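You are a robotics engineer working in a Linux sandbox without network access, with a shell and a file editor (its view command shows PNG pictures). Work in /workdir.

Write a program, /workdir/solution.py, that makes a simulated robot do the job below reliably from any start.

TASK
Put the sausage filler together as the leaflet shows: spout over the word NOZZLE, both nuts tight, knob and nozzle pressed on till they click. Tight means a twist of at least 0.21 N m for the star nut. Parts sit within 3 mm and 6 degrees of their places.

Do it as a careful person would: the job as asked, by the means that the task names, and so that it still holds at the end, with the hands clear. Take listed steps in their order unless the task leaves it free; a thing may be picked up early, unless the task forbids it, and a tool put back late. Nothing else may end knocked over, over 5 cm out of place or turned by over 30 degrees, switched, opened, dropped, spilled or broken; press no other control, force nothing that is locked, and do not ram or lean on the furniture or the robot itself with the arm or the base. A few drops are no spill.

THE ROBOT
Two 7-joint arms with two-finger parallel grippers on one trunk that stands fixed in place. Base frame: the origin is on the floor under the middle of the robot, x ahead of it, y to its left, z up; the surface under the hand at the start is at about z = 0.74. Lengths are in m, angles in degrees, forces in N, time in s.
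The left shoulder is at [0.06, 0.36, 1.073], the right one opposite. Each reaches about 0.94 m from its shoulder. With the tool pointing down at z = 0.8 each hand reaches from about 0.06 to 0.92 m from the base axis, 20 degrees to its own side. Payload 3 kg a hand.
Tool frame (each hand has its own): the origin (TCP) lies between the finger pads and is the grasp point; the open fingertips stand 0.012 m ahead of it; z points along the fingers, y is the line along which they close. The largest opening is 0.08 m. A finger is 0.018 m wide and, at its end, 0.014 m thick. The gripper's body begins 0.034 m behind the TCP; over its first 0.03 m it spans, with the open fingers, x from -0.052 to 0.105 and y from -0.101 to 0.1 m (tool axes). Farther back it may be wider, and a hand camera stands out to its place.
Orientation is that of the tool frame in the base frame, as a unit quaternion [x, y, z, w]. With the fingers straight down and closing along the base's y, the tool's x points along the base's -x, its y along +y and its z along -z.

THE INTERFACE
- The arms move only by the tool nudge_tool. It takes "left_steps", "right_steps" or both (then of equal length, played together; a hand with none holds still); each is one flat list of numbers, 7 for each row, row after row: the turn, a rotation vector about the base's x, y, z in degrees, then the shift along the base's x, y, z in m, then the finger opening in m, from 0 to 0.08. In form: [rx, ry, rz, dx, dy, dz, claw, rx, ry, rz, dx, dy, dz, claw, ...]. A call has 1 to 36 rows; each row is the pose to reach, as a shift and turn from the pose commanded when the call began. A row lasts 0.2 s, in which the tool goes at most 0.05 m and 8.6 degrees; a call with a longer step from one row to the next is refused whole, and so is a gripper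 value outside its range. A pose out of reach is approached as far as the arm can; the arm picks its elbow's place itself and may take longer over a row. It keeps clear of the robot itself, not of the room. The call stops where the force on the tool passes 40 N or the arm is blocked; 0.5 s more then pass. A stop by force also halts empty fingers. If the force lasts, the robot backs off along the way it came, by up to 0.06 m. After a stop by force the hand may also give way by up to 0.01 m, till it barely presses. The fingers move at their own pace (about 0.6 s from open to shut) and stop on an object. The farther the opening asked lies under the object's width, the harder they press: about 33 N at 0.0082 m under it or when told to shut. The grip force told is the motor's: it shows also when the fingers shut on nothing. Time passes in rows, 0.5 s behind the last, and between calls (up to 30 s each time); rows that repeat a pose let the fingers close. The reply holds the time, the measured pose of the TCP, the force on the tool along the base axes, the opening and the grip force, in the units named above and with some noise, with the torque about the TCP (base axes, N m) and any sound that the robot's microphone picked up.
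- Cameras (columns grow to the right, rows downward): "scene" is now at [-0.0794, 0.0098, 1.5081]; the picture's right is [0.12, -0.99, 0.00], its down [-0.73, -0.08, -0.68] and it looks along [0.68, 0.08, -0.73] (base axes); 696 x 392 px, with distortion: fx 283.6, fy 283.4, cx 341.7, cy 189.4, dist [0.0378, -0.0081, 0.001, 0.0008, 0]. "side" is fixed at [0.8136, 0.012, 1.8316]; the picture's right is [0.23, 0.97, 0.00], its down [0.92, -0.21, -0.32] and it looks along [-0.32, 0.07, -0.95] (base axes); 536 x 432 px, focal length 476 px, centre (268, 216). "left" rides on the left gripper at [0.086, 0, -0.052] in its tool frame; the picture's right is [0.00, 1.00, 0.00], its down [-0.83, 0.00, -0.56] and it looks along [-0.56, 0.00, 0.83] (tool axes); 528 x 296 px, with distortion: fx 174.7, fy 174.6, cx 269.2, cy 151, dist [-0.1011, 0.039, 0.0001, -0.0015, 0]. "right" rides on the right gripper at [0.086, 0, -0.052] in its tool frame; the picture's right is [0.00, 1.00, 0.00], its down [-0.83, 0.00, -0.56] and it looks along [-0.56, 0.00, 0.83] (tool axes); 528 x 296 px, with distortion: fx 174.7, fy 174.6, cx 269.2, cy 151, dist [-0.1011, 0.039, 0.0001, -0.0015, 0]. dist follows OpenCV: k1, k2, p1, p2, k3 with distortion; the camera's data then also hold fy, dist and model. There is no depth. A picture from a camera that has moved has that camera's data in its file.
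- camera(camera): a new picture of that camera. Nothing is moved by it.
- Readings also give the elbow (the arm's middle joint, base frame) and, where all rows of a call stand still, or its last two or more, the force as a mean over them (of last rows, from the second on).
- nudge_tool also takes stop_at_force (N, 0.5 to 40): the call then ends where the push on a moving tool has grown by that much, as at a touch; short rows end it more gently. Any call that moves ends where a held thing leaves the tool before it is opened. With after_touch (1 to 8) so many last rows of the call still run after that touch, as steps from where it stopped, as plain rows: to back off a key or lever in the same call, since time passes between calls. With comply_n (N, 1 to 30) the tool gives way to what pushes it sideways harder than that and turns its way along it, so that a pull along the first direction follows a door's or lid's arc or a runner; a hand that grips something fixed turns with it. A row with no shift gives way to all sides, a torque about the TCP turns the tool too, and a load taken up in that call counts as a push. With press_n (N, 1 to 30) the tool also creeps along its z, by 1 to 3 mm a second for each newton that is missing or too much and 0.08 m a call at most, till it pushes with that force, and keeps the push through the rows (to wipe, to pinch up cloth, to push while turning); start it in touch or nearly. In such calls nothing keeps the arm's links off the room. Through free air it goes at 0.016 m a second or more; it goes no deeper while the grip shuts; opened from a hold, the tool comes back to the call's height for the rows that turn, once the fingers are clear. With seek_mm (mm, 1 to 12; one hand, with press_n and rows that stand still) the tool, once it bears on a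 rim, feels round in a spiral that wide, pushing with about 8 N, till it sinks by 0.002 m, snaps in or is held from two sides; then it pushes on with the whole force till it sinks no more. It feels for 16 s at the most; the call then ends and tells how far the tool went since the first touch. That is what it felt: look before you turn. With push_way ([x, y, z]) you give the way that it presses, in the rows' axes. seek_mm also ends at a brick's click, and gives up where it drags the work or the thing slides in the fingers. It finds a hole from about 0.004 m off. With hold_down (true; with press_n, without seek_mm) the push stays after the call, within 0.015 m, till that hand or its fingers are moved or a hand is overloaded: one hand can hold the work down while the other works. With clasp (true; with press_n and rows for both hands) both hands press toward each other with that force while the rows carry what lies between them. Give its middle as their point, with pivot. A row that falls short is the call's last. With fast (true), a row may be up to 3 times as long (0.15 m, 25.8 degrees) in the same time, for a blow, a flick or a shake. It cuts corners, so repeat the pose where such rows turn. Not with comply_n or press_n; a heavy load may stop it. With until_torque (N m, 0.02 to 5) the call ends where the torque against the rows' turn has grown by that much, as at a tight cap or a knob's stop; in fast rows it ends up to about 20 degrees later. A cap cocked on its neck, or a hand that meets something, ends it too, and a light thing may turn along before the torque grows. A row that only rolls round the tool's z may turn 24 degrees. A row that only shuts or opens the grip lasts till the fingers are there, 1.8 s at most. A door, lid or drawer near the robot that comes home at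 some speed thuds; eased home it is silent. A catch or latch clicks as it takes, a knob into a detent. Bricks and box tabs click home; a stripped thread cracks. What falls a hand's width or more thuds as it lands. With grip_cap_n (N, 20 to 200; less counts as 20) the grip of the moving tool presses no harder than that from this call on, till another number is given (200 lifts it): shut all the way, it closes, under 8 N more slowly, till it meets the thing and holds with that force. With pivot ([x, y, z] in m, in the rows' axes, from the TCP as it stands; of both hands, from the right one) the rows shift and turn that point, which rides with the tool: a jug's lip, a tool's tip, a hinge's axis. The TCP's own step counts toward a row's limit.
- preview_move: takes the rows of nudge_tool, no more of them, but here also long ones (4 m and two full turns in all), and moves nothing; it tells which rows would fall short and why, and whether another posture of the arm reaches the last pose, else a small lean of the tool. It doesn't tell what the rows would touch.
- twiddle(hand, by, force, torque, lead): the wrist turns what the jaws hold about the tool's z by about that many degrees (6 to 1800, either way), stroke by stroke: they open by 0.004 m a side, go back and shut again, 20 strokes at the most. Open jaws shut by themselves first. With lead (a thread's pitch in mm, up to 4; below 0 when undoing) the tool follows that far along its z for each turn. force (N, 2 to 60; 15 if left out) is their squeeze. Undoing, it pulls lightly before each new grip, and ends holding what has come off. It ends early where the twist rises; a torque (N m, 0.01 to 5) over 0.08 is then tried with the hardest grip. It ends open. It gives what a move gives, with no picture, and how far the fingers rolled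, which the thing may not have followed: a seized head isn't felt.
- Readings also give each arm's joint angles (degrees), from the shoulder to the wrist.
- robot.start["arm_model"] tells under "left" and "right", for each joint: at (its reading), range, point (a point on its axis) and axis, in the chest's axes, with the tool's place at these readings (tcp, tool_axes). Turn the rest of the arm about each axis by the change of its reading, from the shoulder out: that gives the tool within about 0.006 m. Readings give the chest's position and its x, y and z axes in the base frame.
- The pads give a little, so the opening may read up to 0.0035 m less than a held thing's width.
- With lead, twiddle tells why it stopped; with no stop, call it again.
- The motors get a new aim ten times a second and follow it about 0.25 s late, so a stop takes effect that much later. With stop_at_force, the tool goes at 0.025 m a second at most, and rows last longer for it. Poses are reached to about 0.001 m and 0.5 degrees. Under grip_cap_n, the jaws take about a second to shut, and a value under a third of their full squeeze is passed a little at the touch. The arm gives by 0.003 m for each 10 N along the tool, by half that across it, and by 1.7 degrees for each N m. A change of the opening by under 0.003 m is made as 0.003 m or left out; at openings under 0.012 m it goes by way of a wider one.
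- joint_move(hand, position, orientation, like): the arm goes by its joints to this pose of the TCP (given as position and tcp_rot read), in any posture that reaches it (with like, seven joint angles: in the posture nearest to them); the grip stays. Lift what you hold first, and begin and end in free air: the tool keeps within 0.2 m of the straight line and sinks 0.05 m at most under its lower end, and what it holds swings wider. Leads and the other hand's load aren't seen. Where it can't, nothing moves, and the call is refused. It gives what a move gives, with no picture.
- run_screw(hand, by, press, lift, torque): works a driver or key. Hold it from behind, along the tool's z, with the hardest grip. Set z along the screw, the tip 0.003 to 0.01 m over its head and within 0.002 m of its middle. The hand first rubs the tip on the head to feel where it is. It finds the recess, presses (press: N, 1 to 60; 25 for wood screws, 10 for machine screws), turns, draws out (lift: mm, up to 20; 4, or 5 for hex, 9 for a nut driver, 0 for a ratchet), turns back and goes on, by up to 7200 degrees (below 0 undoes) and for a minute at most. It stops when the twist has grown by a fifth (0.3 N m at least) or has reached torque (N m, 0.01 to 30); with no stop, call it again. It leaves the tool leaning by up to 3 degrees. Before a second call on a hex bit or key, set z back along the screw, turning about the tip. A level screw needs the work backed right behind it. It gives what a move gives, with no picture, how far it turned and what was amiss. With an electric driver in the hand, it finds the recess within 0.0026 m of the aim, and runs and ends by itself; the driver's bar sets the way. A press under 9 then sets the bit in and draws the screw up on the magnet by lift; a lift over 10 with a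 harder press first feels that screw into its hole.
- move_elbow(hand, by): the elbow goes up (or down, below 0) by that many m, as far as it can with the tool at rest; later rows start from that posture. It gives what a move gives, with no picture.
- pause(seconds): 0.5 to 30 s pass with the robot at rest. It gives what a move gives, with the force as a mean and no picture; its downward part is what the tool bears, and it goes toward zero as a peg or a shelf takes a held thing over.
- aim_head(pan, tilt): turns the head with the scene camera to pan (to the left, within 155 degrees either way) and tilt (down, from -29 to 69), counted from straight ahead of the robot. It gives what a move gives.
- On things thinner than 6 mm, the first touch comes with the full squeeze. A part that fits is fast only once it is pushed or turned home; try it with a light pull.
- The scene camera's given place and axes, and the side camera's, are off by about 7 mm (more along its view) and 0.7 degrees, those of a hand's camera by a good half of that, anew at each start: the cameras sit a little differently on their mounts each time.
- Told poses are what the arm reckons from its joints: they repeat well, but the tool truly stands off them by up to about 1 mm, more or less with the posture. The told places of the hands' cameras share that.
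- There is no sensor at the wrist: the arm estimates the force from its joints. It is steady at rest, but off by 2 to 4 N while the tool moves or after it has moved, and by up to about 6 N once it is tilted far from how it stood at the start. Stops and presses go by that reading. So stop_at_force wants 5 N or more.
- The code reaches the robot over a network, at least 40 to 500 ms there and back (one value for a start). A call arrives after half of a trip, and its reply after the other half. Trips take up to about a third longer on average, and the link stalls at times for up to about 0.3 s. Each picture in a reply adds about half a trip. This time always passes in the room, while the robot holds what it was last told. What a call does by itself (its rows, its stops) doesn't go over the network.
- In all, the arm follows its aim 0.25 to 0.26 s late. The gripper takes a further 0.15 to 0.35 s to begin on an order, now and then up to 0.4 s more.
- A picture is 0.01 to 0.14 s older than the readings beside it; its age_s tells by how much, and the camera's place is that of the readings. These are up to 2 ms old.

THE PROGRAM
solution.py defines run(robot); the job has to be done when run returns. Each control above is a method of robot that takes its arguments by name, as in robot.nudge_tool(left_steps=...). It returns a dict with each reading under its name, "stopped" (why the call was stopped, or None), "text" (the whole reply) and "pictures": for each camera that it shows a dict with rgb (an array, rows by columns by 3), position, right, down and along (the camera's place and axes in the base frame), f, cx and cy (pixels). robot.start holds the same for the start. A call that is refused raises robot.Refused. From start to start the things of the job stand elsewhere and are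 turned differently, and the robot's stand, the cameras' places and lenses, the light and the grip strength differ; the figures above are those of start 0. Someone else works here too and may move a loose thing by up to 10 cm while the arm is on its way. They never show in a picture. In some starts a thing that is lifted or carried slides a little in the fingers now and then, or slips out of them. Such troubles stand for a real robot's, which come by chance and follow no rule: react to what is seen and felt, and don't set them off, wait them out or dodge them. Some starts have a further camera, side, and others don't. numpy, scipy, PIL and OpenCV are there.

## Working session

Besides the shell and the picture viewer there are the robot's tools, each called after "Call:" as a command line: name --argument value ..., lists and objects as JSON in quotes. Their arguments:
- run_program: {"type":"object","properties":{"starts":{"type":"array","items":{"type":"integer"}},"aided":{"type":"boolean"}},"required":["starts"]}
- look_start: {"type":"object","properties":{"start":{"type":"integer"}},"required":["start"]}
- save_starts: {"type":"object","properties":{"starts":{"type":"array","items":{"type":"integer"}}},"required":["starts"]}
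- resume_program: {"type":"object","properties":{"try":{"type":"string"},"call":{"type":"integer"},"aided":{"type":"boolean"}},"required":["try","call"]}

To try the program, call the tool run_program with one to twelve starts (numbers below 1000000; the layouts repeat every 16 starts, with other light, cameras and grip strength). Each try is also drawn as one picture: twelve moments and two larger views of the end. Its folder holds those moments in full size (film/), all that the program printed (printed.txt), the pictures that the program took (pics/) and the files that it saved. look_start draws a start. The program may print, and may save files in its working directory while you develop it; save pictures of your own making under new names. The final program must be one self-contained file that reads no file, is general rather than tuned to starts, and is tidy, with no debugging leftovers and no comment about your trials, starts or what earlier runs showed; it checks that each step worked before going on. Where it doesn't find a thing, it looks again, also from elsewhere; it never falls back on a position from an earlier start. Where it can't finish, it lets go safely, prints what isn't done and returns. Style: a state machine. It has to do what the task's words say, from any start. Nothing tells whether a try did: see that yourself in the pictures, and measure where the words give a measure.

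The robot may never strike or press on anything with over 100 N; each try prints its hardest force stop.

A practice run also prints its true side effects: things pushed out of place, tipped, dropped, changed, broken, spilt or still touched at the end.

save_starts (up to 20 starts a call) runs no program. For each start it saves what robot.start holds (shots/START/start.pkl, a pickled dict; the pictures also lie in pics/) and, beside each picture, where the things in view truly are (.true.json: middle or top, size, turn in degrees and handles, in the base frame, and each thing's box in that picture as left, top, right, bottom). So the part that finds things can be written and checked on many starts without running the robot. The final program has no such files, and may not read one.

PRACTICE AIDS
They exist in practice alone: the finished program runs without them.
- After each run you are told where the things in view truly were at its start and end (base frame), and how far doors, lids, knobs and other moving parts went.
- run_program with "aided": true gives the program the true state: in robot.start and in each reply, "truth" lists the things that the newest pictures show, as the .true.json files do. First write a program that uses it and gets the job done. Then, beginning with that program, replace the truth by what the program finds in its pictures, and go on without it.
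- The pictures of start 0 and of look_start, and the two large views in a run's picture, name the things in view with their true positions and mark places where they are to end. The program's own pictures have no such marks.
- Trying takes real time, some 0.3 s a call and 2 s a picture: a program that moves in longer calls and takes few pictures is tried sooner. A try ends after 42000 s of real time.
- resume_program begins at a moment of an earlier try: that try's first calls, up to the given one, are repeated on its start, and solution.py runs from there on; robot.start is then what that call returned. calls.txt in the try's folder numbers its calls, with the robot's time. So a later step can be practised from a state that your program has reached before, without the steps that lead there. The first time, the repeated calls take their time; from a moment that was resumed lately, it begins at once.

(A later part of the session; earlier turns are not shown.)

View /workdir/tmp/see.png

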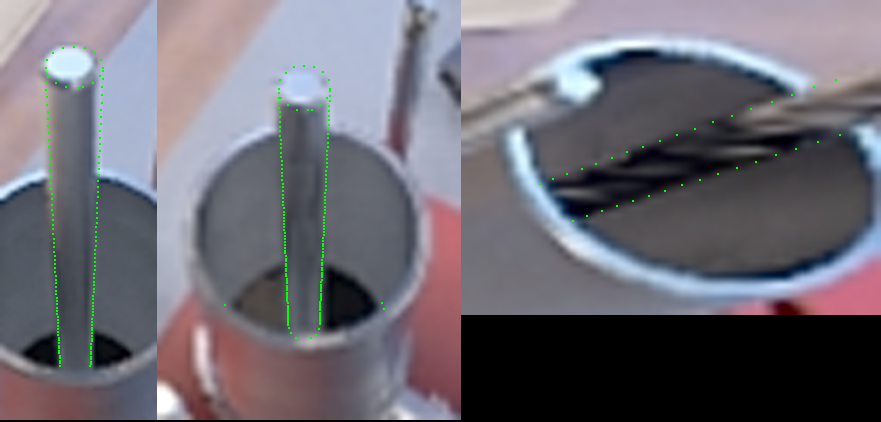

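```bash
cd /workdir; ls; wc -l src/*.py devlog.py; cat build.sh; cat lg.sh; cat ed.py
```

```text
base.py
build.sh
cal0.py
dev.py
devlog.py
ed.py
exp
lg.sh
mont.py
pics
runs
see.py
shots
solution.py
src
start0
t1.py
t10.py
t11.py
t12.py
t13.py
t14.py
t15.py
t16.py
t17.py
t18.py
t19.py
t2.py
t20.py
t21.py
t22.py
t23.py
t24.py
t25.py
t26.py
t3.py
t3b.py
t4.py
t5.py
t6.py
t7.py
t8.py
t9.py
tmp
up.py
   100 src/00_head.py
   169 src/10_shapes.py
    56 src/15_parts.py
   206 src/20_view.py
   141 src/25_calib.py
   134 src/30_scene.py
   191 src/35_find.py
   164 src/40_arm.py
   277 src/45_plan.py
   290 src/50_worker.py
   512 src/60_job.py
    84 devlog.py
  2324 total
#!/bin/bash
# build.sh [run_folder call] : library + logging (+ resume state) -> solution.py
cd /workdir; cat src/[0-9]*.py devlog.py > solution.py
if [ -n "$2" ]; then python3 - "$1" "$2" >> solution.py <<'P'
import pickle,sys,glob,numpy as np
S=pickle.load(open(glob.glob(f'/workdir/runs/{sys.argv[1]}*/snap.pkl')[0],'rb'))[int(sys.argv[2])]
def c(x):
    if isinstance(x,np.ndarray): return x.tolist()
    if isinstance(x,(list,tuple)): return [c(y) for y in x]
    if isinstance(x,dict): return {k:c(v) for k,v in x.items()}
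    return x.item() if isinstance(x,np.generic) else x
print('RESUME=',c(S))
P
fi
python3 -c "import ast;ast.parse(open('solution.py').read())"
#!/bin/bash
# lg.sh run from to [all] : compact log between call numbers
f=$(ls -d /workdir/runs/$1*/log.txt | head -1)
awk -v a=$2 -v b=$3 '/^#/{n=substr($1,2)+0} n>=a && n<=b' $f | if [ "$4" = all ]; then cat; else grep -Ev '^#[0-9]+ t[0-9]+ nud . +(stop_at_force=10 )?p\[[^]]*\] F\[[^]]*\] w[0-9.]+ $' | sed -E 's/^#([0-9]+) camera [a-z]+ (\[[0-9]+\])/\2/' | tr '\n' '~' | sed -E 's/(\[[0-9]+\])~ +/\1 /g' | tr '~' '\n'; fi | sed -E 's/ +/ /g; s/\[ /[/g; s/ \]/]/g; s/ax\[-?0\. -?0\. 1\.\] //; s/stop_at_force/sf/; s/stopped in row [0-9]+ \([a-z]+ hand\): //; s/\(the readings are from after the stop\)//' | cut -c1-190
def sub(p,a,b):
    p='/workdir/src/'+[f for f in __import__('os').listdir('/workdir/src') if f.startswith(p)][0] if p[0].isdigit() else p
    s=open(p).read(); assert s.count(a)>=1,(p,a[:70]); open(p,'w').write(s.replace(a,b))
def redef(p,name,new,indent='    '):
    """replace a whole def (method by default) by new text"""
    import re,os
    p='/workdir/src/'+[f for f in os.listdir('/workdir/src') if f.startswith(p)][0]; s=open(p).read()
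    m=re.search(r'^'+indent+r'def '+name+r'\(.*\n(?:(?:'+indent+r' .*)?\n)*',s,re.M); assert m,name
    old=m.group(0); tail=old[len(old.rstrip('\n')):]
    open(p,'w').write(s[:m.start()]+(new.strip('\n')+tail if new.strip() else '')+s[m.end():])
```

```bash
cd /workdir; cat src/00_head.py src/10_shapes.py src/15_parts.py
```

```text
"""Assembles the sausage filler with two arms, guided by the hand cameras and by touch.

Lengths are in metres and angles in degrees; a pose is a 4 x 4 matrix in the base frame.
Every part has its own frame: the origin in the middle of its foot, z along its axis.
"""
import copy
import itertools
import math
from collections import Counter, namedtuple
from enum import Enum, auto

import cv2
import numpy as np
from scipy.spatial import cKDTree
from scipy.spatial.transform import Rotation

MM = 0.001
EX, EY, EZ = np.eye(3)


# ---------------------------------------------------------------- geometry

def unit(v):
    v = np.asarray(v, float)
    return v / np.maximum(np.linalg.norm(v, axis=-1, keepdims=True), 1e-12)


def turn(axis, degrees):
    return Rotation.from_rotvec(unit(axis) * math.radians(degrees)).as_matrix()


def rotvec(matrix):
    return Rotation.from_matrix(matrix).as_rotvec()


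def pose(position=(0, 0, 0), rotation=None):
    out = np.eye(4)
    out[:3, 3] = position
    if rotation is not None:
        out[:3, :3] = rotation
    return out


def inverse(t):
    return pose(-t[:3, :3].T @ t[:3, 3], t[:3, :3].T)


def apply(t, points):
    return np.asarray(points, float) @ t[:3, :3].T + t[:3, 3]


def shifted(t, shift):
    return pose(t[:3, 3] + shift, t[:3, :3])


def raised(t, by):
    return shifted(t, EZ * by)


def turned(t, rotation, about):
    return pose(about + rotation @ (t[:3, 3] - about), rotation @ t[:3, :3])


def spun(t, degrees):
    """The pose turned about its own z."""
    return t @ pose(rotation=turn(EZ, degrees))


def angle(a, b):
    return math.degrees(math.acos(np.clip(unit(a) @ unit(b), -1, 1)))


def swing(a, b):
    """The shortest rotation that takes direction a to direction b."""
    axis = np.cross(a, b)
    if np.linalg.norm(axis) < 1e-9:
        axis = np.cross(a, EX if abs(unit(a)[0]) < 0.9 else EY)
    return turn(axis, angle(a, b))


def frame_of(y, z):
    return np.array([np.cross(y, z), y, z]).T


def heading(v):
    return math.degrees(math.atan2(v[1], v[0]))


def level(degrees):
    return np.array([math.cos(math.radians(degrees)), math.sin(math.radians(degrees)), 0.0])


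def wrap(degrees, period=360.0):
    return (degrees + period / 2) % period - period / 2


def flat(v):
    return math.hypot(v[0], v[1])


# ---------------------------------------------------------------- shapes

class Lathe:
    """A solid swept round z from a closed profile of (radius, height) in mm, counter-clockwise.

    `outline` gives a section other than a circle, as (x, y) points for radius 1.
    A lathe that is not `solid` only lends its edges, as the rim of a hole does.
    """
    CELL = 0.25 * MM

    def __init__(self, profile, outline=None, frame=None, solid=True, paint=None):
        self.profile = np.array(profile, float) * MM
        self.frame = np.eye(4) if frame is None else frame
        self.back = inverse(self.frame)
        self.solid, self.paint, self.round = solid, paint, outline is None
        if outline is None:
            a = np.linspace(-np.pi, np.pi, 48, endpoint=False)
            outline = np.c_[np.cos(a), np.sin(a)]
        self.outline = np.asarray(outline, float)
        self.low, self.high = self.profile[:, 1].min(), self.profile[:, 1].max()
        self.reach = self.profile[:, 0].max() * np.linalg.norm(self.outline, axis=1).max()
        dense = np.concatenate([np.linspace(a, b, 40) for a, b in
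                                zip(self.outline, np.roll(self.outline, -1, 0))])
        self.scale = np.interp(np.linspace(-np.pi, np.pi, 721), np.arctan2(dense[:, 1], dense[:, 0]),
                               np.linalg.norm(dense, axis=1), period=2 * np.pi)
        cells = np.round((self.profile - [0, self.low]) / self.CELL).astype(np.int32)
        self.mask = np.zeros((cells[:, 1].max() + 1, cells[:, 0].max() + 2), np.uint8)
        cv2.fillPoly(self.mask, [cells], 1)

    def inside(self, points):
        p = apply(self.back, points)
        r = np.hypot(p[..., 0], p[..., 1])
        if not self.round:
            r = r / self.scale[((np.arctan2(p[..., 1], p[..., 0]) + np.pi) * 360 / np.pi).astype(int)]
        col = np.minimum((r / self.CELL + 0.5).astype(int), self.mask.shape[1] - 1)
        row = np.clip(((p[..., 2] - self.low) / self.CELL + 0.5).astype(int), 0, self.mask.shape[0] - 1)
        return (self.mask[row, col] > 0) & (p[..., 2] > self.low) & (p[..., 2] < self.high)

    def blocks(self, points, eye):
        """Which points this solid hides from the eye."""
        ray = unit(eye - points)
        p, d = apply(self.back, points), ray @ self.back[:3, :3].T
        a = np.maximum(d[:, 0] ** 2 + d[:, 1] ** 2, 1e-9)
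        b = (p[:, 0] * d[:, 0] + p[:, 1] * d[:, 1]) / a
        half = np.sqrt(np.maximum(b * b - (p[:, 0] ** 2 + p[:, 1] ** 2 - self.reach ** 2) / a, 0))
        dz = np.where(np.abs(d[:, 2]) < 1e-6, 1e-6, d[:, 2])
        z0, z1 = (self.low - p[:, 2]) / dz, (self.high - p[:, 2]) / dz
        start = np.maximum(np.maximum(-b - half, np.minimum(z0, z1)), 0.0)
        end = np.minimum(-b + half, np.maximum(z0, z1))
        met = np.flatnonzero(end > start + 1e-4)
        hidden = np.zeros(len(points), bool)
        if len(met):
            t = start[met, None] + (end - start)[met, None] * np.linspace(0.02, 0.98, 20)
            hidden[met] = self.inside(points[met, None] + t[..., None] * ray[met, None]).any(1)
        return hidden

    def samples(self, step):
        """Points along the mesh's edges (place, tangent, two face normals, crease) and on its faces."""
        v = np.dstack([self.profile[:, :1] * self.outline[:, 0], self.profile[:, :1] * self.outline[:, 1],
                       np.repeat(self.profile[:, 1:], len(self.outline), 1)])
        v = apply(self.frame, v)
        up, on = np.roll(v, -1, 0), np.roll(v, -1, 1)
        across = np.cross(np.roll(up, -1, 1) - v, up - on)
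        area = np.linalg.norm(across, axis=2) / 2
        normal = unit(across)
        edges = []
        for end, other in ((on, np.roll(normal, 1, 0)), (up, np.roll(normal, 1, 1))):
            a, b, n, m = (x.reshape(-1, 3) for x in (v, end, normal, other))
            length, cos = np.linalg.norm(b - a, axis=1), np.sum(n * m, 1)
            length[(np.linalg.norm(n, axis=1) < 0.5) | (np.linalg.norm(m, axis=1) < 0.5) | (cos > 0.99999)] = 0
            if end is up:
                length = length.reshape(area.shape).T.ravel()
                a, b, n, m = (x.reshape(*area.shape, 3).transpose(1, 0, 2).reshape(-1, 3) for x in (a, b, n, m))
                cos = np.sum(n * m, 1)
            total = np.cumsum(length)
            at = np.arange(step / 2, total[-1], step)
            i = np.searchsorted(total, at)
            share = ((total[i] - at) / length[i])[:, None]
            edges.append(np.c_[b[i] + (a[i] - b[i]) * share, unit(b[i] - a[i]), n[i], m[i], cos[i] < 0.8])
        total = np.cumsum(area.ravel())
        i = np.searchsorted(total, np.arange(0, total[-1], (2 * step) ** 2) + 1e-12)
        share = (np.arange(len(i)) * 0.618 % 1)[:, None]
        a, b = ((v + on) / 2).reshape(-1, 3), ((up + np.roll(up, -1, 1)) / 2).reshape(-1, 3)
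        return np.vstack(edges), np.c_[a[i] + (b[i] - a[i]) * share, normal.reshape(-1, 3)[i]]


class Shape:
    """A rigid part made of lathes, with the edges and faces that a camera can see of it."""

    def __init__(self, lathes, step=1.5 * MM):
        self.lathes = lathes
        sampled = [lathe.samples(step) for lathe in lathes]
        edges = np.vstack([e for e, _ in sampled])
        self.points, self.tangent, self.face_a, self.face_b = (edges[:, k:k + 3] for k in (0, 3, 6, 9))
        self.crease = edges[:, 12] > 0
        self.hole = np.concatenate([np.full(len(e), not lathe.solid) for lathe, (e, _) in zip(lathes, sampled)])
        self.skin = np.vstack([f for lathe, (_, f) in zip(lathes, sampled) if lathe.solid])
        self.painted = np.vstack([f for lathe, (_, f) in zip(lathes, sampled) if lathe.paint] or [self.skin])
        low, high = self.points.min(0), self.points.max(0)
        self.middle, self.radius = (low + high) / 2, np.linalg.norm(high - low) / 2
        self.cloud = self.points[np.unique(np.round(self.points / (4 * MM)), axis=0, return_index=True)[1]]
        self.low, self.high = low, high

    def blocks(self, points, eye):
        hidden = np.zeros(len(points), bool)
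        for lathe in self.lathes:
            if lathe.solid:
                hidden |= lathe.blocks(points, eye)
        return hidden

    def contour(self, eye, most):
        """Points and tangents of the edges seen from the eye, and which of them are silhouette."""
        ray = eye - self.points
        a, b = np.sum(ray * self.face_a, 1) > 0, np.sum(ray * self.face_b, 1) > 0
        i = np.flatnonzero((a != b) | (self.crease & a))
        i = i[::max(1, round(len(i) / most))]
        lifted = self.points[i] + 0.5 * MM * (unit(self.face_a[i] + self.face_b[i]) + unit(ray[i]))
        i = i[~self.blocks(lifted, eye)]
        return self.points[i], self.tangent[i], (a != b)[i] & ~self.hole[i]


def in_sight(points, eye, others):
    """Which points none of the other (shape, pose)s hides from the eye."""
    seen = np.ones(len(points), bool)
    for shape, place in others:
        i = np.flatnonzero(seen)
        ray, to = unit(eye - points[i]), apply(place, shape.middle) - points[i]
        i = i[np.linalg.norm(np.cross(ray, to), axis=1) < shape.radius]
        if len(i):
            back = inverse(place)
            from_here, p = apply(back, eye), apply(back, points[i])
            seen[i] = ~shape.blocks(p + unit(from_here - p) * MM, from_here)
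    return seen


class Assembly:
    """Several (shape, pose)s that a camera takes for one shape, in the frame of the first."""

    def __init__(self, members):
        self.members = [(shape, inverse(members[0][1]) @ place) for shape, place in members]
        self.middle = members[0][0].middle

    def contour(self, eye, most):
        found = []
        for k, (shape, place) in enumerate(self.members):
            points, tangents, rim = shape.contour(apply(inverse(place), eye), most if k == 0 else most // 2)
            points = apply(place, points)
            seen = in_sight(points, eye, self.members[:k] + self.members[k + 1:])
            found.append((points[seen], tangents[seen] @ place[:3, :3].T, rim[seen]))
        return tuple(np.concatenate(column) for column in zip(*found))


def ring(inner, outer, low, high):
    return [(inner, low), (outer, low), (outer, high), (inner, high)]


def rounded(half_x, half_y, corner):
    """A rectangle with rounded corners, for a lathe of radius half_x."""
    out = []
    for k, (sx, sy) in enumerate(((1, 1), (-1, 1), (-1, -1), (1, -1))):
        a = np.radians(90 * k + np.linspace(0, 90, 7))
        out.append(np.c_[sx * (half_x - corner) + corner * np.cos(a), sy * (half_y - corner) + corner * np.sin(a)])
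    return np.vstack(out) / half_x


def at_mm(x, y, z=0.0, rotation=None):
    return pose(np.array([x, y, z]) * MM, rotation)


def lobes(count, depth):
    a = np.linspace(-np.pi, np.pi, 60, endpoint=False)
    r = 1 - depth * (1 - np.cos(count * a)) / 2
    return np.c_[r * np.cos(a), r * np.sin(a)]


ROD_Y = 55.0
PLATE_TOP = 14 * MM
BOWL = Lathe([(0, 0), (28, 0), (28, 29), (34.2, 32.4), (34.5, 47), (32.6, 47), (30.5, 42), (30.5, 33.5),
              (22.2, 33.5), (22.2, 31), (7.6, 13), (0, 13)], paint=True)
SPOUT = Lathe([(6, 27), (10, 27), (10, 38), (8.5, 38), (8.5, 55.5), (6, 55.5)], frame=at_mm(0, 0, 18.5, turn(EY, -90)))
SHAPES = {
    "stand": Shape([Lathe(ring(0, 54.8, 3, 14.3), rounded(55, 90, 14), paint=True),
                    Lathe(ring(29.8, 35.2, 14, 19))]
                   + [Lathe(ring(0, 3.9, 20, 188), frame=at_mm(0, y)) for y in (-ROD_Y, ROD_Y)], 3 * MM),
    "head": Shape([BOWL, SPOUT], 2 * MM),
    "bowl": Shape([BOWL], 4 * MM),
    "spout": Shape([SPOUT]),
    "ring": Shape([Lathe(ring(22.6, 30, 0, 5))], 2 * MM),
    "barrel": Shape([Lathe(ring(26.7, 29.9, 0, 105))], 3 * MM),
    "plunger": Shape([Lathe(ring(0, 26, 0.5, 15), paint=True), Lathe(ring(0, 4.9, 15, 167))], 2 * MM),
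    "bar": Shape([Lathe(ring(0, 18, 0, 12), rounded(18, 70, 7))]
                 + [Lathe(ring(0, r, 11.9, 12), frame=at_mm(0, y), solid=False)
                    for y, r in ((-ROD_Y, 5), (0, 10.5), (ROD_Y, 5))], 2 * MM),
    "bush": Shape([Lathe([(5.4, 0), (9.7, 0), (9.9, 10), (14, 10), (14, 20), (5.4, 20)])], 1.2 * MM),
    "nut": Shape([Lathe([(0, 8), (14.5, 8), (16.7, 10), (16.7, 20.3), (15, 22), (0, 22)], lobes(5, 0.18), paint=True),
                  Lathe(ring(4, 8, 0, 8))], 1.2 * MM),
    "knob": Shape([Lathe([(5, 0), (12, 0), (12, 7), (20.3, 14.5), (22, 18.5), (22, 22.5), (20.5, 25.8), (17, 28), (11, 29.5), (0, 30), (0, 15),
                          (5, 15)])]),
    "nozzle": Shape([Lathe([(9, 0), (13, 0), (13, 24), (8, 48), (6.5, 85), (5, 85), (6, 48), (9, 20)])]),
    "holder": Shape([Lathe(ring(13.4, 20.7, 0, 12))]),
    "ring rests": Shape([Lathe(ring(0, 35, 0, 8), rounded(35, 3, 0.5), at_mm(0, y)) for y in (-12, 12)], 2 * MM),
    "bar rests": Shape([Lathe(ring(0, 32, 0, 14), rounded(32, 3, 0.5), at_mm(0, y)) for y in (-42, 42)], 2 * MM),
    "board": Shape([Lathe(ring(0, 160, -12, 0), rounded(160, 430, 14))], 8 * MM),
    "leaflet": Shape([Lathe(ring(0, 100, -210, 210), [(0.965, -0.88), (0, 1.77), (-0.965, -0.88)],
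                            at_mm(0, 0, 88, turn(EX, 90)))], 8 * MM),
}

# How each loose part looks: its tone (see tones_of), the tone's spread, and the tilts at which it can rest.
Looks = namedtuple("Looks", "tone spread rests")
LOOKS = {
    "stand": Looks((-0.2, 0.85, -0.03), (0.4, 0.3, 0.15), (0,)),
    "bar": Looks((-0.28, 0.74, 0.0), (0.35, 0.2, 0.12), (0,)),
    "ring": Looks((-0.08, 0.57, -0.57), (0.3, 0.14, 0.17), (0,)),
    "head": Looks((0.0, 0.05, -0.06), (0.4, 0.08, 0.1), (0, 85, 180)),
    "barrel": Looks((-0.6, 0.06, -0.07), (0.4, 0.14, 0.17), (0, 90)),
    "plunger": Looks((0.3, 0.06, -0.11), (0.25, 0.08, 0.11), (0, 98)),
    "nozzle": Looks((0.45, 0.05, -0.09), (0.22, 0.08, 0.09), (95, 105, 0)),
    "holder": Looks((-0.15, 0.02, 0.0), (0.35, 0.07, 0.07), (0,)),
    "knob": Looks((0.0, 0.28, -0.39), (0.3, 0.1, 0.14), (0, 60, 130, 180)),
    "bush": Looks((-0.23, 0.25, -0.82), (0.5, 0.13, 0.33), (0, 65, 90, 180)),
    "nut": Looks((-0.6, 0.08, -0.04), (0.35, 0.15, 0.16), (0, 60, 90, 180)),
}
PERIOD = {"head": 360.0, "bar": 180.0, "nut": 72.0}
```

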